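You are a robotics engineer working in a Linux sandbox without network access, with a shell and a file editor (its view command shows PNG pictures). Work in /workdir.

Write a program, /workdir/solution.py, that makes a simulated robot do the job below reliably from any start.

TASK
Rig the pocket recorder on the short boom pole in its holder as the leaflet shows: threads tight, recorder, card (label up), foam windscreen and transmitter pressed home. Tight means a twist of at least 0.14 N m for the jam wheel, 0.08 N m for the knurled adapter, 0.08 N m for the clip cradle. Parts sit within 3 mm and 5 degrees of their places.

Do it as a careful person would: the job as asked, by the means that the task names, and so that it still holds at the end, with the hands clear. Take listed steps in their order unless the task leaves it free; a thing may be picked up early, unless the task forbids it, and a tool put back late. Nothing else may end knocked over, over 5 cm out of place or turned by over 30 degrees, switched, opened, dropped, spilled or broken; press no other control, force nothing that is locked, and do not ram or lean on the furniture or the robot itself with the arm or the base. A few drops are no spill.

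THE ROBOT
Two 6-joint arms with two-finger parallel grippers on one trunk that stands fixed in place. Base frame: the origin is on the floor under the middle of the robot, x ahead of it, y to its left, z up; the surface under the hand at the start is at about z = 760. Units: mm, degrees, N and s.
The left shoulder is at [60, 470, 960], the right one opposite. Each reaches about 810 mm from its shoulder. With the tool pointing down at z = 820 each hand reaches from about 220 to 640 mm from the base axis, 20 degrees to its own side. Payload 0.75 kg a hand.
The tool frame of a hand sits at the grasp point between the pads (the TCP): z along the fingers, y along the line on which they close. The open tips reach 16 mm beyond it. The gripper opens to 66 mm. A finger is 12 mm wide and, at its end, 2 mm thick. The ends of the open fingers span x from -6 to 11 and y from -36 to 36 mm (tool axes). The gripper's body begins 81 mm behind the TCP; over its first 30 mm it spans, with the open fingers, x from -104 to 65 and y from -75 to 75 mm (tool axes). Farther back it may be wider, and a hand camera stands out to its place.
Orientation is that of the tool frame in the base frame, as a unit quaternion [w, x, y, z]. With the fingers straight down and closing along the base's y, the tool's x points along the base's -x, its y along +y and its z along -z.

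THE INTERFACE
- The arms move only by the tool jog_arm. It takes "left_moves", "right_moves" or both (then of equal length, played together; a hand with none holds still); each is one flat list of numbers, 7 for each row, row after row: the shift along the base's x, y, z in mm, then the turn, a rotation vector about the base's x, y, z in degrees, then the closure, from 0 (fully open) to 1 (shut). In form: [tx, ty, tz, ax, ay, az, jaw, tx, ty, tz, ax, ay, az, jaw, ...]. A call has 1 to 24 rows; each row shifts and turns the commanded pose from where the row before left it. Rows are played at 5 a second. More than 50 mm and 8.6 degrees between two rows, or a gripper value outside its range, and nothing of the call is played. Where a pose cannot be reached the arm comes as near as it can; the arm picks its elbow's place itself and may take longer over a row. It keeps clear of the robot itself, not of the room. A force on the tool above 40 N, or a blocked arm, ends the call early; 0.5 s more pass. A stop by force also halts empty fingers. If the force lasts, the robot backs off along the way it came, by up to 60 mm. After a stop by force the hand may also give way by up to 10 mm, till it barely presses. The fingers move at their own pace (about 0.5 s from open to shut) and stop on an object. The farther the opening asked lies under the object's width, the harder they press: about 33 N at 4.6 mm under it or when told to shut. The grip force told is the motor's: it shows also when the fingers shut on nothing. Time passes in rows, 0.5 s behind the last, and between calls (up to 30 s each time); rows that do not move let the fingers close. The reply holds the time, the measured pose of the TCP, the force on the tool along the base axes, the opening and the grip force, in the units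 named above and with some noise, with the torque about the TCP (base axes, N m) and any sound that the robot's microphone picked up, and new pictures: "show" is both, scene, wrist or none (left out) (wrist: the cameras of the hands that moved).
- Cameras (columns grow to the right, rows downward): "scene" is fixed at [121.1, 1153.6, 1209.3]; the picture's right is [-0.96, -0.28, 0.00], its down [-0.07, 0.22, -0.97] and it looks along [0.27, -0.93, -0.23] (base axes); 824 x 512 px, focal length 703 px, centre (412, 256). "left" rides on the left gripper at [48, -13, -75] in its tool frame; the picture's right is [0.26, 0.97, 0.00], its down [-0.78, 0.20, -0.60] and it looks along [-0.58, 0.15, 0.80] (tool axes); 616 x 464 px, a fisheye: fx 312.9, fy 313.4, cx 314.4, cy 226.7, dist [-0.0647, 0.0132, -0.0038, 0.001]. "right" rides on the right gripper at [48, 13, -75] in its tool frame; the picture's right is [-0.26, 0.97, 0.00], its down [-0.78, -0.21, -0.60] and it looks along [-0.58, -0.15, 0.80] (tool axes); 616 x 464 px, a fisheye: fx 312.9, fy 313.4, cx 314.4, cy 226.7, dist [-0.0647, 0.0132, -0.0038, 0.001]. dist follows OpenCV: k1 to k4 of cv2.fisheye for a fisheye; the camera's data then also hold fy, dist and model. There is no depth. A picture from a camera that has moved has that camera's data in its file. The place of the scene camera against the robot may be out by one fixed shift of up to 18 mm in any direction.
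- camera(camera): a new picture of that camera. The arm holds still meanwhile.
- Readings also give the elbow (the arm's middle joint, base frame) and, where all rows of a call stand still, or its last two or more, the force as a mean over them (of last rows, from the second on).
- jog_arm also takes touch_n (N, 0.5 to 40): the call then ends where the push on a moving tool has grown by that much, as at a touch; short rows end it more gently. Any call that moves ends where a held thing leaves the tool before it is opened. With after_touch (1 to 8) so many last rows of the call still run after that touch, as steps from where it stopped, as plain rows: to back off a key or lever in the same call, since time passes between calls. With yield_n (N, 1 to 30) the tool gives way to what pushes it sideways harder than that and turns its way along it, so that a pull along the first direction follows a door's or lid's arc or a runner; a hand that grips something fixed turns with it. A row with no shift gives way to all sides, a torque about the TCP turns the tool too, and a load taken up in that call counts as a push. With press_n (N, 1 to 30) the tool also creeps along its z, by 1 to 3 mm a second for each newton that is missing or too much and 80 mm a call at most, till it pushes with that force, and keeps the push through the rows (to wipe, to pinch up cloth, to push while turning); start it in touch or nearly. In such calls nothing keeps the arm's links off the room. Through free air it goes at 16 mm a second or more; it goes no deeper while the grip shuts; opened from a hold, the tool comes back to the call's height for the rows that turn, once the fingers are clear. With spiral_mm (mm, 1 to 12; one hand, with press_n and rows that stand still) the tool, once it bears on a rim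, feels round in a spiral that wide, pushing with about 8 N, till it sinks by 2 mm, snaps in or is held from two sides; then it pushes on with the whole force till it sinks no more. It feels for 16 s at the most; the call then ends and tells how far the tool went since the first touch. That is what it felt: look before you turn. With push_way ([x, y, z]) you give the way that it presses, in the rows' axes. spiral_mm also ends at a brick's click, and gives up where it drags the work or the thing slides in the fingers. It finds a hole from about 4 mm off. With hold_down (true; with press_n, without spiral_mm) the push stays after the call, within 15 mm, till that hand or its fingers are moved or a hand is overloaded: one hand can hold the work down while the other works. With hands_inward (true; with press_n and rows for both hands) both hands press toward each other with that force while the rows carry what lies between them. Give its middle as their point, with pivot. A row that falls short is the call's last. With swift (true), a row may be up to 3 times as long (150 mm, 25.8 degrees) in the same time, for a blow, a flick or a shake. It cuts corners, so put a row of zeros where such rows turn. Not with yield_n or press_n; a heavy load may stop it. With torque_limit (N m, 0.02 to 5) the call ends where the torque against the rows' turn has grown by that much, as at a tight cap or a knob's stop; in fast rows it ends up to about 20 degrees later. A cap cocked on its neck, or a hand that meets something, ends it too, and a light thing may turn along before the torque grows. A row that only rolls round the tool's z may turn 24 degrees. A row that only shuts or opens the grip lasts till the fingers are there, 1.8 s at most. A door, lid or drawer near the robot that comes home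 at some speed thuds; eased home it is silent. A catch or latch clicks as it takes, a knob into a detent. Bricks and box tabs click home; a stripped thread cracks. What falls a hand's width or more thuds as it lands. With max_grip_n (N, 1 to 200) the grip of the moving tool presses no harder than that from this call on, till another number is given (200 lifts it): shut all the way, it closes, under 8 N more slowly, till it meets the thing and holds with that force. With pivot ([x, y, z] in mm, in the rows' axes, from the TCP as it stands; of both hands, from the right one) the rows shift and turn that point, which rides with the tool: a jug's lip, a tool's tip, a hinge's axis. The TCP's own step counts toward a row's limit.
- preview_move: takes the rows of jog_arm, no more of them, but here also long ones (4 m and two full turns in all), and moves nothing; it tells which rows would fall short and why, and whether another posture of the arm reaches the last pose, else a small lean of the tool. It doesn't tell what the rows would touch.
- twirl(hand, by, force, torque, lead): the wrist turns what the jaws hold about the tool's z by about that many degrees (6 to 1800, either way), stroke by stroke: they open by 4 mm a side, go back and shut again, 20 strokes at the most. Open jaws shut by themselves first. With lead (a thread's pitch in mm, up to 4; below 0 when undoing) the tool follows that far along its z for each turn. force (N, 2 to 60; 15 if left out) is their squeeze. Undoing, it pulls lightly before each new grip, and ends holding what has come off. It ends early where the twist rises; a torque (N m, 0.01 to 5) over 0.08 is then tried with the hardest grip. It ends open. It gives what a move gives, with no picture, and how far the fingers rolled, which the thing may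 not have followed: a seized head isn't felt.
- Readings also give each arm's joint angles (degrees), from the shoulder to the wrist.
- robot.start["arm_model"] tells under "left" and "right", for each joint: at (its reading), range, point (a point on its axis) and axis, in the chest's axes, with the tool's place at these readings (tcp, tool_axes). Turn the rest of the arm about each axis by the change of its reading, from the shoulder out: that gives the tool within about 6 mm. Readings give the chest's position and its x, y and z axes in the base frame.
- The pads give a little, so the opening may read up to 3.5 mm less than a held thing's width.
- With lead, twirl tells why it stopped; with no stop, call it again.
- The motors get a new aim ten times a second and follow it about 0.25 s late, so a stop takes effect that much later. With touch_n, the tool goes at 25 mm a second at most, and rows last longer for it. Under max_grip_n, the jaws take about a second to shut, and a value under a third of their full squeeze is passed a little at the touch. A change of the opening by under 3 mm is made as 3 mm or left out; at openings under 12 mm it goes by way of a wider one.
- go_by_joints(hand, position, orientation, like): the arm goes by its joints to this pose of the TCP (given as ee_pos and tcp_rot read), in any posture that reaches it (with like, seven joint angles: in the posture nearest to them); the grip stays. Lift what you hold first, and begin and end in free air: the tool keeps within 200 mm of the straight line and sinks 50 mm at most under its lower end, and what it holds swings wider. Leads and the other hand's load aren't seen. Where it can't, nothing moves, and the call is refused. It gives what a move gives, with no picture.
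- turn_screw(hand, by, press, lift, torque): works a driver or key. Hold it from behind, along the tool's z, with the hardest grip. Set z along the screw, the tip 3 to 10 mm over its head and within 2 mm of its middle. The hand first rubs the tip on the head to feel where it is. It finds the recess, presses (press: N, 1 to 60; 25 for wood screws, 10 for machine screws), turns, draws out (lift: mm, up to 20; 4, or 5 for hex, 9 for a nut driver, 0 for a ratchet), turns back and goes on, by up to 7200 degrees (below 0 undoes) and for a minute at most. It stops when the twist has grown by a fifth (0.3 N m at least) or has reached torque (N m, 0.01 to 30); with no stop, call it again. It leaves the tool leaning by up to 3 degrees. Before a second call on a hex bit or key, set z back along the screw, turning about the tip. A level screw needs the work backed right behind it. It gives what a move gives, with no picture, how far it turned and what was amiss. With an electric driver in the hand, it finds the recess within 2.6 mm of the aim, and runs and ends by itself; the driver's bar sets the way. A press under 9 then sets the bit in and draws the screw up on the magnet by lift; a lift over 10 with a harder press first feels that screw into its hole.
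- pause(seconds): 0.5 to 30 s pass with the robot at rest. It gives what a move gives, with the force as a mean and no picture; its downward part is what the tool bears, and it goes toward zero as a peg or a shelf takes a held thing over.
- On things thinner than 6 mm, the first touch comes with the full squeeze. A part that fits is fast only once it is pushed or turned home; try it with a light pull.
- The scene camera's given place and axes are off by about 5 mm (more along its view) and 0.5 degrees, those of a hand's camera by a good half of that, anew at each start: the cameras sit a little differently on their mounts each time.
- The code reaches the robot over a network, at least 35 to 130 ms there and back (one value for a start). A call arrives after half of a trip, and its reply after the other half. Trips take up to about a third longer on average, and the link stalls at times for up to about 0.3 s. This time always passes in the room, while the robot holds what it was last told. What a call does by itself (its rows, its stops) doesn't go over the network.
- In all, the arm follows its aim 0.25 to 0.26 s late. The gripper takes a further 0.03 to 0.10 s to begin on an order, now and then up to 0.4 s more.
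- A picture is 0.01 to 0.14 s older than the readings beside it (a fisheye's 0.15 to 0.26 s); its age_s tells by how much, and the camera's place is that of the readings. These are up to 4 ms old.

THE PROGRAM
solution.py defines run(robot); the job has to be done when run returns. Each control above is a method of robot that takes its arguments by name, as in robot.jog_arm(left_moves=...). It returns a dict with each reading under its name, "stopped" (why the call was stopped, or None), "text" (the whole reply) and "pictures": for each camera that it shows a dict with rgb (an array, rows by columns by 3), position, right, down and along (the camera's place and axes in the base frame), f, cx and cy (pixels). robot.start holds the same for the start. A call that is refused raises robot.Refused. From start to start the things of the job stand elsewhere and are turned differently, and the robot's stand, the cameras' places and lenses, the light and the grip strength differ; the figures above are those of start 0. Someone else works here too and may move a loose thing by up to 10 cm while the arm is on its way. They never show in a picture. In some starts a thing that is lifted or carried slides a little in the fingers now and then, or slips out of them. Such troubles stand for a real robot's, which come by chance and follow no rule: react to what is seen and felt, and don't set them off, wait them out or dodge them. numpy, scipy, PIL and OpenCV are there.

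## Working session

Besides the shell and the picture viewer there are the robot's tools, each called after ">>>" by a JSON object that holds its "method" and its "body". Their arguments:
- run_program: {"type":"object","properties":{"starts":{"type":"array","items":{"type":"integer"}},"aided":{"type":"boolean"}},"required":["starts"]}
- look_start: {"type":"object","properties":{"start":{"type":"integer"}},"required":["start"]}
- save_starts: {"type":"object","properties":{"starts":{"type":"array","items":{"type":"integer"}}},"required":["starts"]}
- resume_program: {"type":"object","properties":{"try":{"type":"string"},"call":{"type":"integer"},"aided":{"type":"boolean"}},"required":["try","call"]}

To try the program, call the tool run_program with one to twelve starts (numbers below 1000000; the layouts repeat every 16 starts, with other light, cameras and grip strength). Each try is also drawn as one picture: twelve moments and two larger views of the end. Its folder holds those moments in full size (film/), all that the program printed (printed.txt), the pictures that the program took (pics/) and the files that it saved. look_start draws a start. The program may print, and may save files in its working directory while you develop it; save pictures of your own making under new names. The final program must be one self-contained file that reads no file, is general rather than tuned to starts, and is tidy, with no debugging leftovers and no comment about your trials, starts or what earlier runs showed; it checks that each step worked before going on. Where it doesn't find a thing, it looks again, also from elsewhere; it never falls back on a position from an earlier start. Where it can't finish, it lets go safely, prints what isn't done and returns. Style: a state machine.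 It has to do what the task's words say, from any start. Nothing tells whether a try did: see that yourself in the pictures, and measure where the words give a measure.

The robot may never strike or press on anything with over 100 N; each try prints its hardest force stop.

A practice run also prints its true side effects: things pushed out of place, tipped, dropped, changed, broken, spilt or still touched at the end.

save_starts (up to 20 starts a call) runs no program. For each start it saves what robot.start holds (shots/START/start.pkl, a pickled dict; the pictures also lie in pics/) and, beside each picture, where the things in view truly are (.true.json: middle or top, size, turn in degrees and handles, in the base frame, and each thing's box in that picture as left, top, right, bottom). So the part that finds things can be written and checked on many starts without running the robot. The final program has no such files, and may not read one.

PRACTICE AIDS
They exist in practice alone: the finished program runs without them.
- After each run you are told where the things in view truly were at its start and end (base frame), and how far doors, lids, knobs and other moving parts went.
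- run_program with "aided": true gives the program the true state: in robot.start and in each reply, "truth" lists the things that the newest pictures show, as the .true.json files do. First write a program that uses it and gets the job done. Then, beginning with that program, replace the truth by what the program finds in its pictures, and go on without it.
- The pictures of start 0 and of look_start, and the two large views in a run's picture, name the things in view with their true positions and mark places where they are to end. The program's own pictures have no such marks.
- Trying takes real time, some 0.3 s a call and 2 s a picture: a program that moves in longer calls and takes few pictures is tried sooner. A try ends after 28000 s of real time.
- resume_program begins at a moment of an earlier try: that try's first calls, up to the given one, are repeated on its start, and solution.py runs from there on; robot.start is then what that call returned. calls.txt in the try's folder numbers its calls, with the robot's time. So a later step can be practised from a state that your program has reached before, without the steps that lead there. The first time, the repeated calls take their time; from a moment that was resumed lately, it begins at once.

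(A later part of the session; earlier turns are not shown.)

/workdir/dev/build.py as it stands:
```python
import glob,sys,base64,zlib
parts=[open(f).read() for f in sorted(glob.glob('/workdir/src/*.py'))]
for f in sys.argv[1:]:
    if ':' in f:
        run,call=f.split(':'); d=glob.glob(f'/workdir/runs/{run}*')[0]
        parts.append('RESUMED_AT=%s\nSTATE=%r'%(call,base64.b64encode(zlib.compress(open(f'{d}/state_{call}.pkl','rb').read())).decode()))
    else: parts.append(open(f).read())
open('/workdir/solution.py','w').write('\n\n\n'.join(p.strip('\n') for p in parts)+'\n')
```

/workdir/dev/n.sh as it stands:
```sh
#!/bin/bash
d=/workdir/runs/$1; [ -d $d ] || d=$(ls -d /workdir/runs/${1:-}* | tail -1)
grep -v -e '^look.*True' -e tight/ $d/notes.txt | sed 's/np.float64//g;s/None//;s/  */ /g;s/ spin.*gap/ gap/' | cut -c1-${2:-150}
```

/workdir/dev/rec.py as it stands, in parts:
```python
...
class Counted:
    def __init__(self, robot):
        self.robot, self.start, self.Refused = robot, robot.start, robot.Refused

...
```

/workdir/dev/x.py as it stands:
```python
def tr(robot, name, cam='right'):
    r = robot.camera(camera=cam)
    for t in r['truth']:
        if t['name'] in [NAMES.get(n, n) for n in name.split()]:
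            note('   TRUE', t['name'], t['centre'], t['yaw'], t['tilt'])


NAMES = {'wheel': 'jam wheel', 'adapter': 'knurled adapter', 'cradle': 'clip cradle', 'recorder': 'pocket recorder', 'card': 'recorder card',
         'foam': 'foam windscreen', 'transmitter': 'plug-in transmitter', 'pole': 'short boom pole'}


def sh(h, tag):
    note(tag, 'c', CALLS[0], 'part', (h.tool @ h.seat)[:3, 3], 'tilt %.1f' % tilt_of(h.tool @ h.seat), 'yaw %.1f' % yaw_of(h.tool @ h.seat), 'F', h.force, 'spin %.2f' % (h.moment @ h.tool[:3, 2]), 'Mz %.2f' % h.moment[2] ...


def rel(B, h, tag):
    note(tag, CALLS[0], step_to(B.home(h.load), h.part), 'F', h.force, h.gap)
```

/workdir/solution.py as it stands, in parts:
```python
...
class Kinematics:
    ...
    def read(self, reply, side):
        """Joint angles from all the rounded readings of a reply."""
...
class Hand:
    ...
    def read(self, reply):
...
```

```bash
cd /workdir/dev; sed -i 's/self.robot, self.start, self.Refused = robot, robot.start, robot.Refused/self.robot, self.start, self.Refused, self.last = robot, robot.start, robot.Refused, robot.start/' rec.py; python build.py rec.py x.py; python -c "
import ast;ast.parse(open('/workdir/solution.py').read())"
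```

```text
(no output)
```

>>> {"method": "run_program", "body": {"starts": [87,88,89,90,91,92,93,94,95,96,97,98], "aided": true}}

```text
start 87: the program ran to its end; ended at 1613 s after 1063 calls; force stops 0; side effects: none; picture: runs/056_start87/film.png
truly, at the start (base frame, mm): jam wheel middle [325.0, 307.0, 776.0], turned -74.0 degrees; knurled adapter middle [328.0, 252.0, 780.0], turned -83.0 degrees; clip cradle middle [361.0, 25.0, 791.0], turned 137.0 degrees; pocket recorder middle [416.0, -212.0, 786.0], turned -152.0 degrees; recorder card middle [338.0, -330.0, 789.0], turned -90.0 degrees; foam windscreen middle [488.0, -350.0, 792.0], turned -90.0 degrees; plug-in transmitter middle [325.0, -210.0, 779.0], turned -90.0 degrees; work board middle [413.0, -50.0, 773.0], turned -90.0 degrees; short boom pole middle [488.0, 108.0, 821.0], turned -180.0 degrees; fur windscreen middle [617.0, -95.0, 812.0], turned 10.0 degrees
truly, at the end (base frame, mm): jam wheel middle [491.0, -49.0, 861.0], turned -15.0 degrees; knurled adapter middle [491.0, -49.0, 878.0], turned 58.0 degrees; clip cradle middle [491.0, -46.0, 902.0], turned -180.0 degrees; pocket recorder middle [491.0, -57.0, 918.0], turned 180.0 degrees; recorder card middle [473.0, -80.0, 919.0], turned 90.0 degrees; foam windscreen middle [490.0, -137.0, 918.0], turned 180.0 degrees; plug-in transmitter middle [491.0, 11.0, 922.0], turned 179.0 degrees; rail clamp middle [620.0, -580.0, 798.0], slid to -0.0 (shut -35.0, open 135.0); desk stand clutch middle [660.0, -810.0, 886.0], turned to 0.0 degrees (shut 0.0, open 120.0); desk stand column middle [660.0, -810.0, 868.0], slid to -0.0 (shut 0.0, open 65.0)
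truly, parts that move: rail clamp slides from -35 (shut) to 135 (open) mm: -0 at the start, -0 to -0 on the way, -0 at the end; desk stand clutch turns from 0 (shut) to 120 (open) degrees: 0 at the start, 0 to 0 on the way, 0 at the end; desk stand column slides from 0 (shut) to 65 (open) mm: -0 at the start, -0 to -0 on the way, -0 at the end; cable tie strap turns from 0 (shut) to 80 (open) degrees: -0 at the start, -0 to -0 on the way, -0 at the end; small lock collar turns from 0 (shut) to 120 (open) degrees: 0 at the start, 0 to 0 on the way, 0 at the end; big lock collar turns from 0 (shut) to 120 (open) degrees: 0 at the start, 0 to 0 on the way, 0 at the end; level rocker turns from 0 (shut) to 8 (open) degrees: -0 at the start, -0 to -0 on the way, -0 at the end; lock wheel turns from 0 (shut) to 180 (open) degrees: 0 at the start, 0 to 0 on the way, 0 at the end
The recorder is rigged.

start 88: the program ran to its end; ended at 2227 s after 1405 calls; force stops 0; side effects: none; picture: runs/056_start88/film.png
truly, at the start (base frame, mm): jam wheel middle [312.0, 169.0, 776.0], turned -129.0 degrees; knurled adapter middle [401.0, 97.0, 780.0], turned -113.0 degrees; clip cradle middle [356.0, 303.0, 791.0], turned -153.0 degrees; pocket recorder middle [449.0, -101.0, 786.0], turned -105.0 degrees; recorder card middle [338.0, -180.0, 789.0], turned -90.0 degrees; foam windscreen middle [488.0, -200.0, 792.0], turned -90.0 degrees; plug-in transmitter middle [325.0, -60.0, 779.0], turned -90.0 degrees; short boom pole middle [488.0, 257.0, 821.0], turned 180.0 degrees; work board middle [413.0, 100.0, 773.0], turned -90.0 degrees; leaflet middle [690.0, 424.0, 893.0], turned -86.0 degrees
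truly, at the end (base frame, mm): jam wheel middle [485.0, 99.0, 861.0], turned 113.0 degrees; knurled adapter middle [485.0, 99.0, 878.0], turned -165.0 degrees; clip cradle middle [485.0, 102.0, 902.0], turned 180.0 degrees; pocket recorder middle [485.0, 91.0, 918.0], turned 180.0 degrees; recorder card middle [466.0, 67.0, 919.0], turned 90.0 degrees; foam windscreen middle [485.0, 10.0, 918.0], turned 180.0 degrees; plug-in transmitter middle [485.0, 159.0, 922.0], turned 180.0 degrees; desk stand clutch middle [660.0, -660.0, 886.0], turned to 0.0 degrees (shut 0.0, open 120.0); desk stand column middle [660.0, -660.0, 868.0], slid to -0.0 (shut 0.0, open 65.0); rail clamp middle [620.0, -430.0, 798.0], slid to -0.0 (shut -35.0, open 135.0); short boom pole middle [487.0, 257.0, 821.0], turned 179.0 degrees; leaflet middle [690.0, 424.0, 893.0], turned -86.0 degrees; desk stand middle [660.0, -660.0, 816.0], turned -90.0 degrees
truly, parts that move: desk stand clutch turns from 0 (shut) to 120 (open) degrees: 0 at the start, 0 to 0 on the way, 0 at the end; desk stand column slides from 0 (shut) to 65 (open) mm: -0 at the start, -0 to -0 on the way, -0 at the end; rail clamp slides from -35 (shut) to 135 (open) mm: -0 at the start, -0 to -0 on the way, -0 at the end; lock wheel turns from 0 (shut) to 180 (open) degrees: 0 at the start, 0 to 0 on the way, 0 at the end; cable tie strap turns from 0 (shut) to 80 (open) degrees: -0 at the start, -0 to -0 on the way, -0 at the end; card flap turns from 0 (shut) to 140 (open) degrees: 0.9 at the start, 0.9 to 0.9 on the way, 0.9 at the end; record key slides from 0 (shut) to 1 (open) mm: -0 at the start, -0 to -0 on the way, -0 at the end; red wing screw turns from 0 (shut) to 120 (open) degrees: 0 at the start, 0 to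 0 on the way, 0 at the end
start the adapter: the adapter did not catch its thread
set in the recorder: the recorder slipped out of the fingers
set in the recorder: the recorder slipped out of the fingers
set in the recorder: the recorder is no longer where it was
The recorder is rigged.

start 89: the program ran to its end; ended at 1530 s after 949 calls; force stops 0; side effects: none; picture: runs/056_start89/film.png
truly, at the start (base frame, mm): jam wheel middle [324.0, -268.0, 776.0], turned 143.0 degrees; knurled adapter middle [305.0, -195.0, 780.0], turned 99.0 degrees; clip cradle middle [312.0, 143.0, 791.0], turned -40.0 degrees; pocket recorder middle [398.0, -386.0, 786.0], turned 71.0 degrees; recorder card middle [288.0, -480.0, 789.0], turned -90.0 degrees; foam windscreen middle [438.0, -500.0, 792.0], turned -90.0 degrees; plug-in transmitter middle [275.0, -360.0, 779.0], turned -90.0 degrees; short boom pole middle [438.0, -43.0, 821.0], turned 180.0 degrees; work board middle [363.0, -200.0, 773.0], turned -90.0 degrees; leaflet middle [630.0, 75.0, 893.0], turned -90.0 degrees; fur windscreen middle [565.0, -288.0, 812.0], turned 10.0 degrees; card flap middle [665.0, -333.0, 836.0], turned to 0.9 degrees (shut 0.0, open 140.0); audio recorder middle [653.0, -322.0, 801.0], turned 10.0 degrees; recorder cradle middle [677.0, -317.0, 800.0], turned 10.0 degrees; lock wheel middle [671.0, -271.0, 800.0], turned to 0.0 degrees (shut 0.0, open 180.0); rail clamp middle [570.0, -730.0, 798.0], slid to -0.0 (shut -35.0, open 135.0)
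truly, at the end (base frame, mm): jam wheel middle [438.0, -199.0, 861.0], turned 109.0 degrees; knurled adapter middle [438.0, -199.0, 878.0], turned 136.0 degrees; clip cradle middle [438.0, -197.0, 902.0], turned 180.0 degrees; pocket recorder middle [437.0, -208.0, 918.0], turned 180.0 degrees; recorder card middle [418.0, -231.0, 919.0], turned 90.0 degrees; foam windscreen middle [437.0, -288.0, 918.0], turned 180.0 degrees; plug-in transmitter middle [438.0, -140.0, 922.0], turned 180.0 degrees; rail clamp middle [570.0, -730.0, 798.0], slid to -0.0 (shut -35.0, open 135.0); fur windscreen middle [565.0, -288.0, 812.0], turned 10.0 degrees; level rocker middle [638.0, -323.0, 837.0], turned to -0.0 degrees (shut 0.0, open 8.0); record key middle [660.0, -346.0, 821.0], slid to -0.0 (shut 0.0, open 1.0)
truly, parts that move: card flap turns from 0 (shut) to 140 (open) degrees: 0.9 at the start, 0.9 to 0.9 on the way, 0.9 at the end; lock wheel turns from 0 (shut) to 180 (open) degrees: 0 at the start, 0 to 0 on the way, 0 at the end; rail clamp slides from -35 (shut) to 135 (open) mm: -0 at the start, -0 to -0 on the way, -0 at the end; level rocker turns from 0 (shut) to 8 (open) degrees: -0 at the start, -0 to -0 on the way, -0 at the end; clapper stick turns from 0 (shut) to 45 (open) degrees: 0 at the start, 0 to 0 on the way, 0 at the end; big lock collar turns from 0 (shut) to 120 (open) degrees: 0 at the start, 0 to 0 on the way, 0 at the end; cable tie strap turns from 0 (shut) to 80 (open) degrees: -0 at the start, -0 to -0 on the way, -0 at the end; record key slides from 0 (shut) to 1 (open) mm: -0 at the start, -0 to -0 on the way, -0 at the end
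The recorder is rigged.

start 90: the program ran to its end; ended at 1390 s after 932 calls; force stops 0; side effects: none; picture: runs/056_start90/film.png
truly, at the start (base frame, mm): jam wheel middle [312.0, -226.0, 776.0], turned -165.0 degrees; knurled adapter middle [267.0, -158.0, 780.0], turned 52.0 degrees; clip cradle middle [338.0, 187.0, 791.0], turned 3.0 degrees; pocket recorder middle [373.0, -333.0, 786.0], turned -9.0 degrees; recorder card middle [288.0, -430.0, 789.0], turned -90.0 degrees; foam windscreen middle [438.0, -450.0, 792.0], turned -90.0 degrees; plug-in transmitter middle [275.0, -310.0, 779.0], turned -90.0 degrees; short boom pole middle [438.0, 7.0, 821.0], turned 180.0 degrees; work board middle [363.0, -150.0, 773.0], turned -90.0 degrees; fur windscreen middle [565.0, -225.0, 812.0], turned 11.0 degrees; level rocker middle [639.0, -258.0, 837.0], turned to -0.0 degrees (shut 0.0, open 8.0); leaflet middle [625.0, 139.0, 893.0], turned -89.0 degrees; card flap middle [666.0, -269.0, 836.0], turned to 0.9 degrees (shut 0.0, open 140.0); record key middle [661.0, -281.0, 821.0], slid to -0.0 (shut 0.0, open 1.0); play key middle [660.0, -281.0, 801.0], slid to -0.0 (shut 0.0, open 1.0); audio recorder middle [654.0, -258.0, 801.0], turned 11.0 degrees
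truly, at the end (base frame, mm): jam wheel middle [439.0, -150.0, 861.0], turned 180.0 degrees; knurled adapter middle [439.0, -150.0, 878.0], turned 169.0 degrees; clip cradle middle [439.0, -147.0, 902.0], turned -180.0 degrees; pocket recorder middle [439.0, -158.0, 918.0], turned 180.0 degrees; recorder card middle [421.0, -182.0, 919.0], turned 90.0 degrees; foam windscreen middle [439.0, -239.0, 918.0], turned 180.0 degrees; plug-in transmitter middle [439.0, -90.0, 922.0], turned 180.0 degrees; rail clamp middle [570.0, -680.0, 798.0], slid to -0.0 (shut -35.0, open 135.0); clapperboard middle [609.0, 525.0, 770.0], turned -82.0 degrees
truly, parts that move: level rocker turns from 0 (shut) to 8 (open) degrees: -0 at the start, -0 to -0 on the way, -0 at the end; card flap turns from 0 (shut) to 140 (open) degrees: 0.9 at the start, 0.9 to 0.9 on the way, 0.9 at the end; record key slides from 0 (shut) to 1 (open) mm: -0 at the start, -0 to -0 on the way, -0 at the end; play key slides from 0 (shut) to 1 (open) mm: -0 at the start, -0 to -0 on the way, -0 at the end; big lock collar turns from 0 (shut) to 120 (open) degrees: 0 at the start, 0 to 0 on the way, 0 at the end; small lock collar turns from 0 (shut) to 120 (open) degrees: 0 at the start, 0 to 0 on the way, 0 at the end; cable tie strap turns from 0 (shut) to 80 (open) degrees: -0 at the start, -0 to -0 on the way, -0 at the end; lock wheel turns from 0 (shut) to 180 (open) degrees: 0 at the start, 0 to 0 on the way, 0 at the end
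The recorder is rigged.

start 91: the program ran to its end; ended at 1350 s after 904 calls; force stops 0; side effects: none; picture: runs/056_start91/film.png
truly, at the start (base frame, mm): jam wheel middle [293.0, -74.0, 776.0], turned -134.0 degrees; knurled adapter middle [325.0, -160.0, 780.0], turned -6.0 degrees; clip cradle middle [284.0, 64.0, 790.0], turned -56.0 degrees; pocket recorder middle [380.0, -333.0, 786.0], turned -177.0 degrees; recorder card middle [288.0, -480.0, 789.0], turned -90.0 degrees; foam windscreen middle [438.0, -500.0, 792.0], turned -90.0 degrees; plug-in transmitter middle [275.0, -360.0, 779.0], turned -90.0 degrees; short boom pole middle [438.0, -42.0, 821.0], turned -180.0 degrees; work board middle [363.0, -200.0, 773.0], turned -90.0 degrees; fur windscreen middle [572.0, -275.0, 812.0], turned 12.0 degrees; leaflet middle [623.0, 90.0, 893.0], turned -88.0 degrees; level rocker middle [646.0, -307.0, 837.0], turned to -0.0 degrees (shut 0.0, open 8.0); card flap middle [674.0, -316.0, 836.0], turned to 0.9 degrees (shut 0.0, open 140.0); record key middle [669.0, -329.0, 821.0], slid to -0.0 (shut 0.0, open 1.0); audio recorder middle [661.0, -306.0, 801.0], turned 12.0 degrees; play key middle [668.0, -329.0, 801.0], slid to -0.0 (shut 0.0, open 1.0)
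truly, at the end (base frame, mm): jam wheel middle [439.0, -200.0, 861.0], turned -89.0 degrees; knurled adapter middle [439.0, -200.0, 878.0], turned -177.0 degrees; clip cradle middle [439.0, -197.0, 902.0], turned -180.0 degrees; pocket recorder middle [439.0, -208.0, 918.0], turned -180.0 degrees; recorder card middle [421.0, -232.0, 919.0], turned 90.0 degrees; foam windscreen middle [439.0, -289.0, 918.0], turned -180.0 degrees; plug-in transmitter middle [439.0, -140.0, 922.0], turned -180.0 degrees; rail clamp middle [570.0, -730.0, 798.0], slid to -0.0 (shut -35.0, open 135.0); clapperboard middle [600.0, 476.0, 770.0], turned -81.0 degrees; fur windscreen middle [572.0, -275.0, 812.0], turned 12.0 degrees; work board middle [363.0, -200.0, 773.0], turned -90.0 degrees; level rocker middle [646.0, -307.0, 837.0], turned to -0.0 degrees (shut 0.0, open 8.0)
truly, parts that move: level rocker turns from 0 (shut) to 8 (open) degrees: -0 at the start, -0 to -0 on the way, -0 at the end; card flap turns from 0 (shut) to 140 (open) degrees: 0.9 at the start, 0.9 to 0.9 on the way, 0.9 at the end; record key slides from 0 (shut) to 1 (open) mm: -0 at the start, -0 to -0 on the way, -0 at the end; play key slides from 0 (shut) to 1 (open) mm: -0 at the start, -0 to -0 on the way, -0 at the end; rail clamp slides from -35 (shut) to 135 (open) mm: -0 at the start, -0 to -0 on the way, -0 at the end; big lock collar turns from 0 (shut) to 120 (open) degrees: 0 at the start, 0 to 0 on the way, 0 at the end; small lock collar turns from 0 (shut) to 120 (open) degrees: 0 at the start, 0 to 0 on the way, 0 at the end; cable tie strap turns from 0 (shut) to 80 (open) degrees: -0 at the start, -0 to -0 on the way, -0 at the end
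The recorder is rigged.

start 92: the program ran to its end; ended at 1618 s after 1065 calls; force stops 0; side effects: none; picture: runs/056_start92/film.png
truly, at the start (base frame, mm): jam wheel middle [363.0, -15.0, 776.0], turned 65.0 degrees; knurled adapter middle [400.0, -200.0, 780.0], turned -104.0 degrees; clip cradle middle [359.0, 91.0, 791.0], turned 55.0 degrees; pocket recorder middle [332.0, -249.0, 786.0], turned -8.0 degrees; recorder card middle [338.0, -480.0, 789.0], turned -90.0 degrees; foam windscreen middle [488.0, -500.0, 792.0], turned -90.0 degrees; plug-in transmitter middle [325.0, -360.0, 779.0], turned -90.0 degrees; short boom pole middle [488.0, -43.0, 821.0], turned 180.0 degrees; work board middle [413.0, -200.0, 773.0], turned -90.0 degrees; fur windscreen middle [625.0, -252.0, 812.0], turned 11.0 degrees; leaflet middle [681.0, 112.0, 893.0], turned -89.0 degrees
truly, at the end (base frame, mm): jam wheel middle [486.0, -200.0, 861.0], turned 121.0 degrees; knurled adapter middle [486.0, -201.0, 878.0], turned 170.0 degrees; clip cradle middle [486.0, -198.0, 902.0], turned -180.0 degrees; pocket recorder middle [486.0, -209.0, 918.0], turned -180.0 degrees; recorder card middle [467.0, -233.0, 919.0], turned 90.0 degrees; foam windscreen middle [486.0, -289.0, 918.0], turned -180.0 degrees; plug-in transmitter middle [486.0, -141.0, 922.0], turned 180.0 degrees; rail clamp middle [620.0, -730.0, 798.0], slid to -0.0 (shut -35.0, open 135.0); clapperboard middle [661.0, 498.0, 770.0], turned -82.0 degrees
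truly, parts that move: rail clamp slides from -35 (shut) to 135 (open) mm: -0 at the start, -0 to -0 on the way, -0 at the end; clapper stick turns from 0 (shut) to 45 (open) degrees: 0 at the start, 0 to 0 on the way, 0 at the end; cable tie strap turns from 0 (shut) to 80 (open) degrees: -0 at the start, -0 to -0 on the way, -0 at the end; small lock collar turns from 0 (shut) to 120 (open) degrees: 0 at the start, 0 to 0 on the way, 0 at the end; big lock collar turns from 0 (shut) to 120 (open) degrees: 0 at the start, 0 to 0 on the way, 0 at the end; lock wheel turns from 0 (shut) to 180 (open) degrees: 0 at the start, 0 to 0 on the way, 0 at the end; desk stand clutch turns from 0 (shut) to 120 (open) degrees: 0 at the start, 0 to 0 on the way, 0 at the end; desk stand column slides from 0 (shut) to 65 (open) mm: -0 at the start, -0 to -0 on the way, -0 at the end
set in the card: the card slipped out of the fingers
The recorder is rigged.

start 93: the program ran to its end; ended at 1495 s after 968 calls; force stops 0; side effects: none; picture: runs/056_start93/film.png
truly, at the start (base frame, mm): jam wheel middle [305.0, 82.0, 776.0], turned 114.0 degrees; knurled adapter middle [329.0, -155.0, 780.0], turned 38.0 degrees; clip cradle middle [299.0, 224.0, 791.0], turned 101.0 degrees; pocket recorder middle [384.0, -533.0, 786.0], turned -73.0 degrees; recorder card middle [288.0, -430.0, 789.0], turned -90.0 degrees; foam windscreen middle [438.0, -450.0, 792.0], turned -90.0 degrees; plug-in transmitter middle [275.0, -310.0, 779.0], turned -90.0 degrees; work board middle [363.0, -150.0, 773.0], turned -90.0 degrees; short boom pole middle [438.0, 8.0, 821.0], turned -180.0 degrees; fur windscreen middle [592.0, -241.0, 812.0], turned 12.0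 degrees; card flap middle [694.0, -282.0, 836.0], turned to 0.9 degrees (shut 0.0, open 140.0); audio recorder middle [681.0, -271.0, 801.0], turned 12.0 degrees; record key middle [689.0, -294.0, 821.0], slid to -0.0 (shut 0.0, open 1.0); play key middle [688.0, -294.0, 801.0], slid to -0.0 (shut 0.0, open 1.0); lock wheel middle [697.0, -220.0, 800.0], turned to 0.0 degrees (shut 0.0, open 180.0); stop key middle [688.0, -295.0, 781.0], slid to -0.0 (shut 0.0, open 1.0)
truly, at the end (base frame, mm): jam wheel middle [439.0, -149.0, 861.0], turned -171.0 degrees; knurled adapter middle [439.0, -149.0, 878.0], turned 174.0 degrees; clip cradle middle [439.0, -147.0, 902.0], turned -180.0 degrees; pocket recorder middle [439.0, -158.0, 918.0], turned -180.0 degrees; recorder card middle [421.0, -182.0, 919.0], turned 91.0 degrees; foam windscreen middle [440.0, -238.0, 918.0], turned -180.0 degrees; plug-in transmitter middle [439.0, -90.0, 922.0], turned -180.0 degrees; rail clamp middle [570.0, -680.0, 798.0], slid to -0.0 (shut -35.0, open 135.0); clapperboard middle [615.0, 510.0, 770.0], turned -81.0 degrees
truly, parts that move: card flap turns from 0 (shut) to 140 (open) degrees: 0.9 at the start, 0.9 to 0.9 on the way, 0.9 at the end; record key slides from 0 (shut) to 1 (open) mm: -0 at the start, -0 to -0 on the way, -0 at the end; play key slides from 0 (shut) to 1 (open) mm: -0 at the start, -0 to -0 on the way, -0 at the end; lock wheel turns from 0 (shut) to 180 (open) degrees: 0 at the start, 0 to 0 on the way, 0 at the end; stop key slides from 0 (shut) to 1 (open) mm: -0 at the start, -0 to -0 on the way, -0 at the end; rail clamp slides from -35 (shut) to 135 (open) mm: -0 at the start, -0 to -0 on the way, -0 at the end; big lock collar turns from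 0 (shut) to 120 (open) degrees: 0 at the start, 0 to 0 on the way, 0 at the end; small lock collar turns from 0 (shut) to 120 (open) degrees: 0 at the start, 0 to 0 on the way, 0 at the end
The recorder is rigged.

start 94: the program ran to its end; ended at 1640 s after 1062 calls; force stops 0; side effects: none; picture: runs/056_start94/film.png
truly, at the start (base frame, mm): jam wheel middle [326.0, 4.0, 776.0], turned -43.0 degrees; knurled adapter middle [478.0, -138.0, 780.0], turned 137.0 degrees; clip cradle middle [352.0, 209.0, 791.0], turned 108.0 degrees; pocket recorder middle [358.0, -99.0, 786.0], turned -139.0 degrees; recorder card middle [338.0, -330.0, 789.0], turned -90.0 degrees; foam windscreen middle [488.0, -350.0, 792.0], turned -90.0 degrees; plug-in transmitter middle [325.0, -210.0, 779.0], turned -90.0 degrees; short boom pole middle [488.0, 107.0, 821.0], turned 180.0 degrees; work board middle [413.0, -50.0, 773.0], turned -90.0 degrees; fur windscreen middle [644.0, -126.0, 812.0], turned 13.0 degrees; leaflet middle [691.0, 239.0, 893.0], turned -87.0 degrees; level rocker middle [719.0, -157.0, 837.0], turned to -0.0 degrees (shut 0.0, open 8.0); card flap middle [746.0, -167.0, 836.0], turned to 0.9 degrees (shut 0.0, open 140.0)
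truly, at the end (base frame, mm): jam wheel middle [490.0, -50.0, 861.0], turned 34.0 degrees; knurled adapter middle [490.0, -50.0, 878.0], turned 46.0 degrees; clip cradle middle [490.0, -47.0, 902.0], turned -180.0 degrees; pocket recorder middle [490.0, -58.0, 918.0], turned -180.0 degrees; recorder card middle [472.0, -82.0, 919.0], turned 90.0 degrees; foam windscreen middle [491.0, -138.0, 918.0], turned -180.0 degrees; plug-in transmitter middle [490.0, 10.0, 922.0], turned -180.0 degrees; rail clamp middle [620.0, -580.0, 798.0], slid to -0.0 (shut -35.0, open 135.0); red wing screw middle [620.0, -637.0, 796.0], turned to 0.0 degrees (shut 0.0, open 120.0); desk stand clutch middle [660.0, -810.0, 886.0], turned to 0.0 degrees (shut 0.0, open 120.0); desk stand column middle [660.0, -810.0, 868.0], slid to -0.0 (shut 0.0, open 65.0); clapperboard middle [662.0, 625.0, 770.0], turned -80.0 degrees
truly, parts that move: level rocker turns from 0 (shut) to 8 (open) degrees: -0 at the start, -0 to -0 on the way, -0 at the end; card flap turns from 0 (shut) to 140 (open) degrees: 0.9 at the start, 0.9 to 0.9 on the way, 0.9 at the end; rail clamp slides from -35 (shut) to 135 (open) mm: -0 at the start, -0 to -0 on the way, -0 at the end; red wing screw turns from 0 (shut) to 120 (open) degrees: 0 at the start, 0 to 0 on the way, 0 at the end; desk stand clutch turns from 0 (shut) to 120 (open) degrees: 0 at the start, 0 to 0 on the way, 0 at the end; small lock collar turns from 0 (shut) to 120 (open) degrees: 0 at the start, 0 to 0 on the way, 0 at the end; cable tie strap turns from 0 (shut) to 80 (open) degrees: -0 at the start, -0 to -0 on the way, -0 at the end; desk stand column slides from 0 (shut) to 65 (open) mm: -0 at the start, -0 to -0 on the way, -0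 at the end
The recorder is rigged.

start 95: the program ran to its end; ended at 1474 s after 968 calls; force stops 0; side effects: none; picture: runs/056_start95/film.png
truly, at the start (base frame, mm): jam wheel middle [330.0, -239.0, 776.0], turned -105.0 degrees; knurled adapter middle [251.0, -115.0, 780.0], turned 70.0 degrees; clip cradle middle [292.0, 65.0, 790.0], turned -109.0 degrees; pocket recorder middle [406.0, -345.0, 786.0], turned -38.0 degrees; recorder card middle [288.0, -480.0, 789.0], turned -90.0 degrees; foam windscreen middle [438.0, -500.0, 792.0], turned -90.0 degrees; plug-in transmitter middle [275.0, -360.0, 779.0], turned -90.0 degrees; short boom pole middle [438.0, -42.0, 821.0], turned -180.0 degrees; work board middle [363.0, -200.0, 773.0], turned -90.0 degrees; leaflet middle [622.0, 124.0, 893.0], turned -89.0 degrees; fur windscreen middle [564.0, -240.0, 812.0], turned 11.0 degrees
truly, at the end (base frame, mm): jam wheel middle [439.0, -200.0, 861.0], turned -178.0 degrees; knurled adapter middle [439.0, -200.0, 878.0], turned 152.0 degrees; clip cradle middle [439.0, -197.0, 902.0], turned -180.0 degrees; pocket recorder middle [439.0, -208.0, 918.0], turned -180.0 degrees; recorder card middle [420.0, -232.0, 919.0], turned 90.0 degrees; foam windscreen middle [439.0, -288.0, 918.0], turned -180.0 degrees; plug-in transmitter middle [439.0, -140.0, 922.0], turned 180.0 degrees; rail clamp middle [570.0, -730.0, 798.0], slid to -0.0 (shut -35.0, open 135.0); clapperboard middle [604.0, 510.0, 770.0], turned -82.0 degrees; work board middle [363.0, -200.0, 773.0], turned -90.0 degrees
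truly, parts that move: big lock collar turns from 0 (shut) to 120 (open) degrees: 0 at the start, 0 to 0 on the way, 0 at the end; small lock collar turns from 0 (shut) to 120 (open) degrees: 0 at the start, 0 to 0 on the way, 0 at the end; cable tie strap turns from 0 (shut) to 80 (open) degrees: -0 at the start, -0 to -0 on the way, -0 at the end; level rocker turns from 0 (shut) to 8 (open) degrees: -0 at the start, -0 to -0 on the way, -0 at the end; lock wheel turns from 0 (shut) to 180 (open) degrees: 0 at the start, 0 to 0 on the way, 0 at the end; rail clamp slides from -35 (shut) to 135 (open) mm: -0 at the start, -0 to -0 on the way, -0 at the end; record key slides from 0 (shut) to 1 (open) mm: -0 at the start, -0 to -0 on the way, -0 at the end; play key slides from 0 (shut) to 1 (open) mm: -0 at the start, -0 to -0 on the way, -0 at the end
start the cradle: the fingers did not get round the cradle
set in the transmitter: the transmitter is no longer where it was
The recorder is rigged.

start 96: the program ran to its end; ended at 1888 s after 1270 calls; force stops 0; side effects: none; picture: runs/056_start96/film.png
truly, at the start (base frame, mm): jam wheel middle [437.0, -171.0, 776.0], turned -14.0 degrees; knurled adapter middle [365.0, 81.0, 780.0], turned -100.0 degrees; clip cradle middle [408.0, 174.0, 790.0], turned -81.0 degrees; pocket recorder middle [422.0, -29.0, 786.0], turned -19.0 degrees; recorder card middle [388.0, -380.0, 789.0], turned -90.0 degrees; foam windscreen middle [538.0, -400.0, 792.0], turned -90.0 degrees; plug-in transmitter middle [375.0, -260.0, 779.0], turned -90.0 degrees; short boom pole middle [538.0, 57.0, 821.0], turned 180.0 degrees; work board middle [463.0, -100.0, 773.0], turned -90.0 degrees; fur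 windscreen middle [670.0, -181.0, 812.0], turned 12.0 degrees; leaflet middle [723.0, 184.0, 893.0], turned -88.0 degrees
truly, at the end (base frame, mm): jam wheel middle [539.0, -101.0, 861.0], turned 166.0 degrees; knurled adapter middle [539.0, -101.0, 878.0], turned -89.0 degrees; clip cradle middle [539.0, -98.0, 902.0], turned 180.0 degrees; pocket recorder middle [539.0, -109.0, 918.0], turned 179.0 degrees; recorder card middle [520.0, -132.0, 919.0], turned 89.0 degrees; foam windscreen middle [538.0, -189.0, 918.0], turned 179.0 degrees; plug-in transmitter middle [540.0, -41.0, 922.0], turned 179.0 degrees; rail clamp middle [670.0, -630.0, 798.0], slid to -0.0 (shut -35.0, open 135.0)
truly, parts that move: rail clamp slides from -35 (shut) to 135 (open) mm: -0 at the start, -0 to -0 on the way, -0 at the end; clapper stick turns from 0 (shut) to 45 (open) degrees: 0 at the start, 0 to 0 on the way, 0 at the end; cable tie strap turns from 0 (shut) to 80 (open) degrees: -0 at the start, -0 to -0 on the way, -0 at the end; lock wheel turns from 0 (shut) to 180 (open) degrees: 0 at the start, 0 to 0 on the way, 0 at the end; card flap turns from 0 (shut) to 140 (open) degrees: 0.9 at the start, 0.9 to 0.9 on the way, 0.9 at the end; red wing screw turns from 0 (shut) to 120 (open) degrees: 0 at the start, 0 to 0 on the way, 0 at the end; desk stand clutch turns from 0 (shut) to 120 (open) degrees: 0 at the start, 0 to 0 on the way, 0 at the end; desk stand column slides from 0 (shut) to 65 (open) mm: -0 at the start, -0 to -0 on the way, -0 at the end
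start the wheel: the fingers missed the wheel
press the transmitter home: the transmitter is not home
The recorder is rigged.

start 97: the program ran to its end; ended at 1471 s after 979 calls; force stops 0; side effects: none; picture: runs/056_start97/film.png
truly, at the start (base frame, mm): jam wheel middle [395.0, -178.0, 776.0], turned 3.0 degrees; knurled adapter middle [371.0, 249.0, 780.0], turned 47.0 degrees; clip cradle middle [382.0, 147.0, 791.0], turned 16.0 degrees; pocket recorder middle [455.0, -500.0, 786.0], turned 75.0 degrees; recorder card middle [338.0, -380.0, 789.0], turned -90.0 degrees; foam windscreen middle [488.0, -400.0, 792.0], turned -90.0 degrees; plug-in transmitter middle [325.0, -260.0, 779.0], turned -90.0 degrees; short boom pole middle [488.0, 58.0, 821.0], turned -180.0 degrees; work board middle [413.0, -100.0, 773.0], turned -90.0 degrees; fur windscreen middle [633.0, -142.0, 812.0], turned 12.0 degrees; card flap middle [735.0, -185.0, 836.0], turned to 0.9 degrees (shut 0.0, open 140.0); audio recorder middle [722.0, -174.0, 801.0], turned 12.0 degrees; recorder cradle middle [746.0, -169.0, 800.0], turned 12.0 degrees; lock wheel middle [739.0, -123.0, 800.0], turned to 0.0 degrees (shut 0.0, open 180.0)
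truly, at the end (base frame, mm): jam wheel middle [490.0, -100.0, 861.0], turned 112.0 degrees; knurled adapter middle [490.0, -100.0, 878.0], turned -176.0 degrees; clip cradle middle [490.0, -97.0, 902.0], turned 180.0 degrees; pocket recorder middle [490.0, -108.0, 918.0], turned 179.0 degrees; foam windscreen middle [489.0, -188.0, 918.0], turned 179.0 degrees; plug-in transmitter middle [491.0, -40.0, 922.0], turned 179.0 degrees; rail clamp middle [620.0, -630.0, 798.0], slid to -0.0 (shut -35.0, open 135.0); clapperboard middle [666.0, 608.0, 770.0], turned -81.0 degrees
truly, parts that move: card flap turns from 0 (shut) to 140 (open) degrees: 0.9 at the start, 0.9 to 0.9 on the way, 0.9 at the end; lock wheel turns from 0 (shut) to 180 (open) degrees: 0 at the start, 0 to 0 on the way, 0 at the end; rail clamp slides from -35 (shut) to 135 (open) mm: -0 at the start, -0 to -0 on the way, -0 at the end; clapper stick turns from 0 (shut) to 45 (open) degrees: 0 at the start, 0 to 0 on the way, 0 at the end; big lock collar turns from 0 (shut) to 120 (open) degrees: 0 at the start, 0 to 0 on the way, 0 at the end; cable tie strap turns from 0 (shut) to 80 (open) degrees: -0 at the start, -0 to -0 on the way, -0 at the end; desk stand clutch turns from 0 (shut) to 120 (open) degrees: 0 at the start, 0 to 0 on the way, 0 at the end; desk stand column slides from 0 (shut) to 65 (open) mm: -0 at the start, -0 to -0 on the way, -0 at the end
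The recorder is rigged.

start 98: the program ran to its end; ended at 2238 s after 1440 calls; force stops 0; side effects: none; picture: runs/056_start98/film.png
truly, at the start (base frame, mm): jam wheel middle [328.0, 138.0, 776.0], turned -132.0 degrees; knurled adapter middle [340.0, -85.0, 780.0], turned -173.0 degrees; clip cradle middle [346.0, 280.0, 790.0], turned -90.0 degrees; pocket recorder middle [471.0, -148.0, 786.0], turned 24.0 degrees; recorder card middle [338.0, -280.0, 789.0], turned -90.0 degrees; foam windscreen middle [488.0, -300.0, 792.0], turned -90.0 degrees; plug-in transmitter middle [325.0, -160.0, 779.0], turned -90.0 degrees; short boom pole middle [488.0, 157.0, 821.0], turned 180.0 degrees; work board middle [413.0, 0.0, 773.0], turned -90.0 degrees; leaflet middle [680.0, 311.0, 893.0], turned -87.0 degrees; fur windscreen middle [633.0, -55.0, 812.0], turned 13.0 degrees
truly, at the end (base frame, mm): jam wheel middle [488.0, 0.0, 861.0], turned -147.0 degrees; knurled adapter middle [488.0, 0.0, 878.0], turned 46.0 degrees; clip cradle middle [488.0, 2.0, 902.0], turned -179.0 degrees; pocket recorder middle [488.0, -9.0, 918.0], turned -179.0 degrees; recorder card middle [471.0, -32.0, 919.0], turned 90.0 degrees; foam windscreen middle [489.0, -89.0, 918.0], turned -179.0 degrees; plug-in transmitter middle [488.0, 60.0, 922.0], turned -179.0 degrees
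truly, parts that move: clapper stick turns from 0 (shut) to 45 (open) degrees: 0 at the start, 0 to 0 on the way, 0 at the end; rail clamp slides from -35 (shut) to 135 (open) mm: -0 at the start, -0 to -0 on the way, -0 at the end; level rocker turns from 0 (shut) to 8 (open) degrees: -0 at the start, -0 to -0 on the way, -0 at the end; lock wheel turns from 0 (shut) to 180 (open) degrees: 0 at the start, 0 to 0 on the way, 0 at the end; cable tie strap turns from 0 (shut) to 80 (open) degrees: -0 at the start, -0 to -0 on the way, -0 at the end; card flap turns from 0 (shut) to 140 (open) degrees: 0.9 at the start, 0.9 to 0.9 on the way, 0.9 at the end; red wing screw turns from 0 (shut) to 120 (open) degrees: 0 at the start, 0 to 0 on the way, 0 at the end; record key slides from 0 (shut) to 1 (open) mm: -0 at the start, -0 to -0 on the way, -0 at the end
start the cradle: the cradle slipped out of the fingers
set on the foam: the front of the foam was not seen
The recorder is rigged.
```

```bash
cd /workdir/dev; cp -r ../src src_056; grep -al crack ../runs/05*/notes.txt; ./n.sh 056_start88 170 | awk '/CHECKPOINT.*start the adapter/{p=1} /CHECKPOINT.*tighten the adapter/{p=0} p' | cut -c1-150 | head -110
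```

```text
CHECKPOINT 218 start the adapter t=0
stud [75. 0.9 0.2] 0.71
find adapter 239 (array([ -8. , -13.9, 9.2]), array([ 0., 1., -0.]), 0.7, 'TRUTH [0.4 0.4 0.1] tilt 90/90')
plan adapter left grip [-0. -0.6 -0.8] [-0. -0.8 0.6] 18.0 relay (array([-50.6, 307.5, 0. ]), array([0., 0., 1.]))
refit adapter [-0.3 -0.1 -0.1 -0.8 1.7 -0. ] 0.71 1.0 TRUTH [0.4 0.3 0.2] tilt 89/90
take adapter [-0.7 -1.1 -0.2 -0. 0.1 -0.2] [-2.2 4.3 2.3]
inspect adapter [-0.4 -0.2 -1.7 2.3 0. -0.2] 0.6 0.73 16.9 TRUTH [ 0.6 -1. -0.4] tilt 91/89
inspect adapter [-0.1 -0. 0.3 -0.8 0. 0. ] 0.76 0.73 16.9 TRUTH [-1. 2. -1.2] tilt 0/1
find adapter 240 (array([-47.6, 306.7, 0.3]), array([-0., 0., 1.]), 0.26, 'TRUTH [-0.6 1.8 0.1] tilt 0/0')
find adapter 6614 (array([-47.6, 306.7, 0.5]), array([0., 0., 1.]), 0.47, 'TRUTH [-0.6 1.7 0.3] tilt 0/0')
find adapter 241 (array([-47.6, 306.7, 0.5]), array([-0., -0., 1.]), 0.27, 'TRUTH [-0.6 1.7 0.3] tilt 0/0')
find adapter 6626 (array([-47.6, 306.7, 0.4]), array([ 0., -0., 1.]), 0.42, 'TRUTH [-0.6 1.7 0.2] tilt 0/0')
find adapter 6626 (array([-47.6, 306.7, 0.4]), array([ 0., -0., 1.]), 0.42, 'TRUTH [-0.6 1.7 0.2] tilt 0/0')
find adapter 241 (array([-47.6, 306.8, 0.2]), array([-0., -0., 1.]), 0.53, 'TRUTH [-0.6 1.8 -0. ] tilt 0/0')
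plan adapter left grip [ 0.1 0.2 -1. ] [-0.5 -0.9 -0.2] 18.0 direct 
refit adapter [ 0.1 0.2 -0.1 0.1 0.1 0.7] 0.86 1.0 TRUTH [-0.8 1.7 -0.1] tilt 0/0
take adapter [-0.5 -0.6 -0.6 0.1 -0.3 -0.4] [0.7 0.3 2.2]
inspect adapter [-0.2 -0. -0. -0.4 0.1 0. ] 0.57 0.74 16.5 TRUTH [-0.1 1.4 -0.2] tilt 0/0
inspect adapter [ 0.5 1.4 -1.9 -0.7 1.3 0.1] 0.51 0.74 16.5 TRUTH [ 2.1 0. -1.6] tilt 1/1
over c 307 part [ 74.8 1.1 104.3] tilt 0.4 yaw -75.0 F [ 5. -4.2 -0.2] gap 16.5
inspect adapter [-0.1 0.1 0.1 0.3 -0.1 0. ] 0.55 0.74 16.5 TRUTH [ 2.2 0.5 -1.1] tilt 0/2
plunged c 310 part [ 75.5 1.4 102.3] tilt 0.2 yaw -75.1 F [-1.5 0.3 0.5] gap 16.5
inspect adapter [ 0.1 -0.1 0.3 1.2 -0.6 0. ] 0.44 0.75 16.5 TRUTH [ 2. 0.5 -1. ] tilt 1/2
plunged c 313 part [ 75.6 0.3 100.3] tilt 1.7 yaw -75.2 F [ 2.8 -1.4 1.2] gap 16.5
seated c 314 part [75.3 0.3 98.8] tilt 0.1 yaw -75.0 F [-6. 4.7 1.6] gap 16.5
seated c 315 part [75.6 0.2 98.7] tilt 0.1 yaw -74.9 F [-0.8 0.1 9.6] gap 16.5
turned c 316 part [74.8 -0.4 98.8] tilt 0.4 yaw -134.9 F [-5.5 3.8 1.3] gap 16.5
inspect adapter [-1.3 -2.2 3.1 0.5 0.7 -0. ] 0.6 0.74 16.5 TRUTH [0.5 2. 2.9] tilt 1/0
pulled c 319 part [ 74.4 2. 102.4] tilt 1.3 yaw -135.0 F [ 11.3 -10.7 -6.3] gap 16.5
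inspect adapter [-0.2 -0.4 0.2 0.9 -0.4 0. ] 0.51 0.74 16.5 TRUTH [-1.5 1. 2.8] tilt 0/1
over c 329 part [ 74.6 0.8 105.8] tilt 0.5 yaw -74.9 F [-0.5 1. -0.1] gap 16.5
inspect adapter [-0. -0.1 0.3 0.3 -0.2 0. ] 0.62 0.72 16.5 TRUTH [-1.1 1.1 2.9] tilt 0/1
plunged c 332 part [ 76.3 1.1 104.3] tilt 0.1 yaw -74.9 F [-5.9 5. 6. ] gap 16.5
inspect adapter [ 0. -0.2 0.3 0.2 -0. 0. ] 0.6 0.74 16.5 TRUTH [-2. 1.5 3.3] tilt 0/2
plunged c 335 part [ 77.4 -0.6 104.6] tilt 0.5 yaw -75.3 F [-2.1 2.4 4.9] gap 16.5
inspect adapter [-0.2 -0.2 -0. -0.5 0.4 -0. ] 0.6 0.74 16.5 TRUTH [-1.9 1.3 3.2] tilt 0/2
plunged c 338 part [ 78.4 1.1 104.6] tilt 0.3 yaw -75.0 F [ 1.5 -1.3 7.6] gap 16.5
inspect adapter [-0. -0.1 0.1 -0.2 0.2 -0. ] 0.57 0.72 16.5 TRUTH [-1.6 0.8 3.2] tilt 0/1
over c 349 part [ 74.2 0.9 105.7] tilt 0.5 yaw -75.2 F [ 4.5 -3.1 -1.1] gap 16.5
inspect adapter [ 0.1 0.1 0.3 0.8 -0.4 0. ] 0.54 0.74 16.5 TRUTH [-2.1 1.1 3.7] tilt 1/2
plunged c 352 part [ 76.6 0.9 105. ] tilt 1.4 yaw -74.9 F [-6.7 5.2 4.6] gap 16.5
inspect adapter [ 0. 0.2 -0.1 0.2 -0. 0. ] 0.57 0.74 16.5 TRUTH [-1.8 1.2 3.6] tilt 1/2
plunged c 355 part [ 77.9 0.1 104.8] tilt 1.5 yaw -75.1 F [-1.7 2. 4.2] gap 16.5
inspect adapter [ 0.1 0.1 -0.1 0.1 -0. 0. ] 0.57 0.74 16.5 TRUTH [-1.9 1.5 3.4] tilt 1/2
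plunged c 358 part [ 78.7 -0.8 104.7] tilt 1.6 yaw -75.0 F [ 0.8 -0.7 5. ] gap 16.5
inspect adapter [-0.2 -0.3 0. -0.7 0.6 -0. ] 0.57 0.74 16.5 TRUTH [-1.4 0.7 3. ] tilt 1/2
over c 368 part [ 75.6 1. 105.8] tilt 0.2 yaw -74.9 F [ 0.4 -0.9 -0.8] gap 16.5
inspect adapter [-0.1 -0. 0.1 0.1 0. -0. ] 0.63 0.74 16.5 TRUTH [-2.1 0.9 3.5] tilt 0/2
plunged c 371 part [ 76.4 0.8 104.8] tilt 0.1 yaw -75.0 F [-4.4 3.7 6.1] gap 16.5
inspect adapter [ 0. 0.1 -0.1 -0. 0. 0. ] 0.6 0.74 16.5 TRUTH [-2.1 1. 3.5] tilt 0/2
plunged c 374 part [ 78.3 -1.1 104.8] tilt 0.5 yaw -75.3 F [-1.4 1.6 5.3] gap 16.5
inspect adapter [ 0. 0. 0.1 0.1 -0. -0. ] 0.63 0.74 16.5 TRUTH [-1.8 1.5 3.3] tilt 0/2
plunged c 377 part [ 80.6 -0.6 100.6] tilt 0.8 yaw -75.0 F [ 5.9 -3.6 1.3] gap 16.5
inspect adapter [-0. 0. 0.2 0.4 -0.2 0. ] 0.54 0.74 16.5 TRUTH [-1.5 0.7 3.7] tilt 0/2
over c 388 part [ 74.8 0.7 105. ] tilt 0.1 yaw -75.0 F [ 3.3 -3.6 0.3] gap 16.5
inspect adapter [-0.2 -0.3 -0.1 -0.7 0.5 -0. ] 0.62 0.74 16.5 TRUTH [-2.2 1.2 3.5] tilt 1/2
plunged c 391 part [ 75.1 0.2 104.9] tilt 0.9 yaw -75.1 F [-8.2 7.2 7.3] gap 16.5
inspect adapter [-0. -0. 0.1 0.1 0.1 0. ] 0.61 0.74 16.5 TRUTH [-2.3 0.8 3.7] tilt 1/2
plunged c 394 part [ 76.1 -1.2 105. ] tilt 0.8 yaw -75.1 F [-1.5 1.2 5.8] gap 16.5
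inspect adapter [-0. 0. -0. -0.3 0.2 -0. ] 0.66 0.72 16.5 TRUTH [-2.4 1.2 3.5] tilt 1/2
plunged c 397 part [ 76.8 -0.7 104.8] tilt 1.3 yaw -74.9 F [-1. 1.1 6. ] gap 16.5
inspect adapter [-0. 0. -0.2 -0.4 0.2 -0. ] 0.56 0.72 16.5 TRUTH [-2.2 1.4 3.1] tilt 0/2
over c 405 part [ 75. 1.1 104.8] tilt 0.1 yaw -74.9 F [ 7.4 -6.8 2.9] gap 16.5
inspect adapter [ 0. 0. 0.2 0.4 -0.1 0. ] 0.59 0.72 16.5 TRUTH [-2.3 0.8 3.6] tilt 0/2
plunged c 408 part [ 74.2 1.8 104.9] tilt 0.3 yaw -74.9 F [-6.9 5.9 3.6] gap 16.5
inspect adapter [ 0. 0.1 0. 0.4 -0.2 0. ] 0.56 0.74 16.5 TRUTH [-2. 1.6 3.7] tilt 0/2
plunged c 411 part [ 75.7 0.5 105. ] tilt 0.9 yaw -75.0 F [0.2 0.9 4.9] gap 16.5
inspect adapter [-0. 0.1 -0.2 -0.1 0.1 -0. ] 0.56 0.72 16.5 TRUTH [-1.5 1.4 3.4] tilt 0/2
plunged c 414 part [ 76.1 0.3 104.7] tilt 0.8 yaw -75.2 F [ 1.4 -0.5 4.8] gap 16.5
inspect adapter [-0. -0.1 -0. -0.4 0.3 -0. ] 0.53 0.72 16.5 TRUTH [-2. 1.2 3.3] tilt 1/2
over c 421 part [ 74.5 1.6 104.8] tilt 0.2 yaw -74.9 F [ 5.1 -4.9 0.3] gap 16.5
inspect adapter [-0.1 0.1 0. 0.2 -0. 0. ] 0.59 0.73 16.5 TRUTH [-2.3 1.6 3.5] tilt 0/2
plunged c 424 part [ 74.3 1.5 104.8] tilt 0.4 yaw -74.9 F [ 2.4 -1.9 5.3] gap 16.5
inspect adapter [-0. 0.1 -0.1 -0. 0.1 0. ] 0.57 0.73 16.5 TRUTH [-1.3 1. 3.5] tilt 0/3
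plunged c 427 part [ 75.3 -0.1 104.8] tilt 0.8 yaw -75.2 F [ 3. -2.6 4. ] gap 16.5
inspect adapter [ 0.2 0.1 -0.1 0.2 -0. 0. ] 0.61 0.72 16.5 TRUTH [-1.4 1.3 3.2] tilt 0/3
plunged c 430 part [ 76.3 0.1 104.6] tilt 1.0 yaw -75.0 F [ 1.6 -0.8 3.6] gap 16.5
inspect adapter [-0.1 -0. -0.2 -0.4 0.3 -0. ] 0.55 0.72 16.5 TRUTH [-1.4 0.7 2.6] tilt 0/3
over c 436 part [ 75.6 0. 105.2] tilt 0.1 yaw -75.1 F [-2.2 1.5 1.3] gap 16.5
inspect adapter [-0. 0. -0.1 -0.1 0. 0. ] 0.59 0.73 16.5 TRUTH [-1.9 1.6 3. ] tilt 0/3
plunged c 439 part [ 76.7 -0.6 104.2] tilt 0.4 yaw -75.0 F [-4.3 3.4 7.4] gap 16.5
inspect adapter [ 0.1 -0. 0.1 0.2 -0.1 0. ] 0.6 0.72 16.5 TRUTH [-1.3 1.6 3.1] tilt 0/3
plunged c 442 part [ 78.3 -1.5 104.4] tilt 0.7 yaw -75.0 F [-2.5 3.1 4.4] gap 16.5
inspect adapter [ 0. 0.2 -0.1 0.2 -0.1 0. ] 0.6 0.72 16.5 TRUTH [-1.3 1.2 2.9] tilt 0/3
plunged c 445 part [81.2 -0.1 98.2] tilt 0.6 yaw -74.6 F [ 4.3 -1.4 1.2] gap 16.5
inspect adapter [-0. -0. 0.1 0.1 -0. 0. ] 0.62 0.72 16.5 TRUTH [-1.8 1.3 2.5] tilt 0/2
over c 455 part [ 76. 1.1 105.7] tilt 0.3 yaw -74.9 F [-0.4 0.8 -1.3] gap 16.5
inspect adapter [-0.2 -0.5 -0.8 -0.4 0.3 -0. ] 0.51 0.73 16.5 TRUTH [-1.6 1.8 3.5] tilt 0/3
plunged c 458 part [ 77. -0.3 104.8] tilt 0.2 yaw -74.9 F [-2.9 1.9 6.9] gap 16.5
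inspect adapter [ 0.1 0. -0.1 -0.1 0.1 -0. ] 0.48 0.73 16.5 TRUTH [-2.2 1.2 3.5] tilt 0/3
plunged c 461 part [ 78.4 -1.8 104.7] tilt 0.4 yaw -75.0 F [-3.2 3.6 5.4] gap 16.5
inspect adapter [-0.1 0. -0.3 -0.4 0.2 -0. ] 0.45 0.72 16.5 TRUTH [-1.4 1.7 2.6] tilt 0/3
plunged c 464 part [ 80. -2.3 100.9] tilt 0.2 yaw -75.1 F [ 2.2 -0.5 0.8] gap 16.5
TROUBLE 466 start the adapter the adapter did not catch its thread 
 TRUE knurled adapter [491.0, 100.0, 891.0] -150.0 3
CHECKPOINT 467 start the adapter t=0
stud [70.5 0.5 0.1] 0.71
inspect adapter [ 0. -0.1 -0. -0.2 0. -0. ] 0.49 0.72 16.5 TRUTH [-1.8 1.3 3.7] tilt 0/3
over c 481 part [ 70.7 0.8 104.8] tilt 0.3 yaw -90.0 F [-1.1 0.6 -1.2] gap 16.5
inspect adapter [ 0. 0. 0. 0.1 -0.1 0. ] 0.64 0.72 16.5 TRUTH [-1.6 1.6 3.6] tilt 0/3
plunged c 484 part [ 71.3 -0.4 104.7] tilt 0.2 yaw -89.9 F [-6.8 6.9 7.1] gap 16.5
inspect adapter [ 0. 0. -0. -0. -0.1 -0. ] 0.6 0.72 16.5 TRUTH [-2. 1.4 3.7] tilt 0/3
plunged c 487 part [ 72.8 -1.7 104.8] tilt 0.6 yaw -90.1 F [-1.6 2.7 7.4] gap 16.5
inspect adapter [ 0.1 0.1 -0.3 -1.5 1.1 -0.1] 0.66 0.71 16.5 TRUTH [-1.2 1.6 2.8] tilt 1/4
plunged c 490 part [ 74.4 -1.3 104. ] tilt 1.7 yaw -90.0 F [-1.8 1.8 6. ] gap 16.5
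inspect adapter [-0. 0. -0. -0.1 0.1 -0. ] 0.47 0.71 16.5 TRUTH [-1.4 1.6 2.4] tilt 0/3
over c 498 part [ 70.2 1.3 104.7] tilt 0.2 yaw -90.0 F [-2.3 2.7 -0.6] gap 16.5
inspect adapter [-0.2 -0.4 -0.6 0.4 -0.2 0. ] 0.58 0.71 16.5 TRUTH [-1. 1.5 1.8] tilt 0/0
plunged c 501 part [ 69. 1.6 102. ] tilt 0.4 yaw -90.0 F [-6.5 6. 7.4] gap 16.5
inspect adapter [ 0. -0. -0.1 -0.2 0. 0. ] 0.62 0.71 16.5 TRUTH [-0.9 1.4 1.7] tilt 0/0
```

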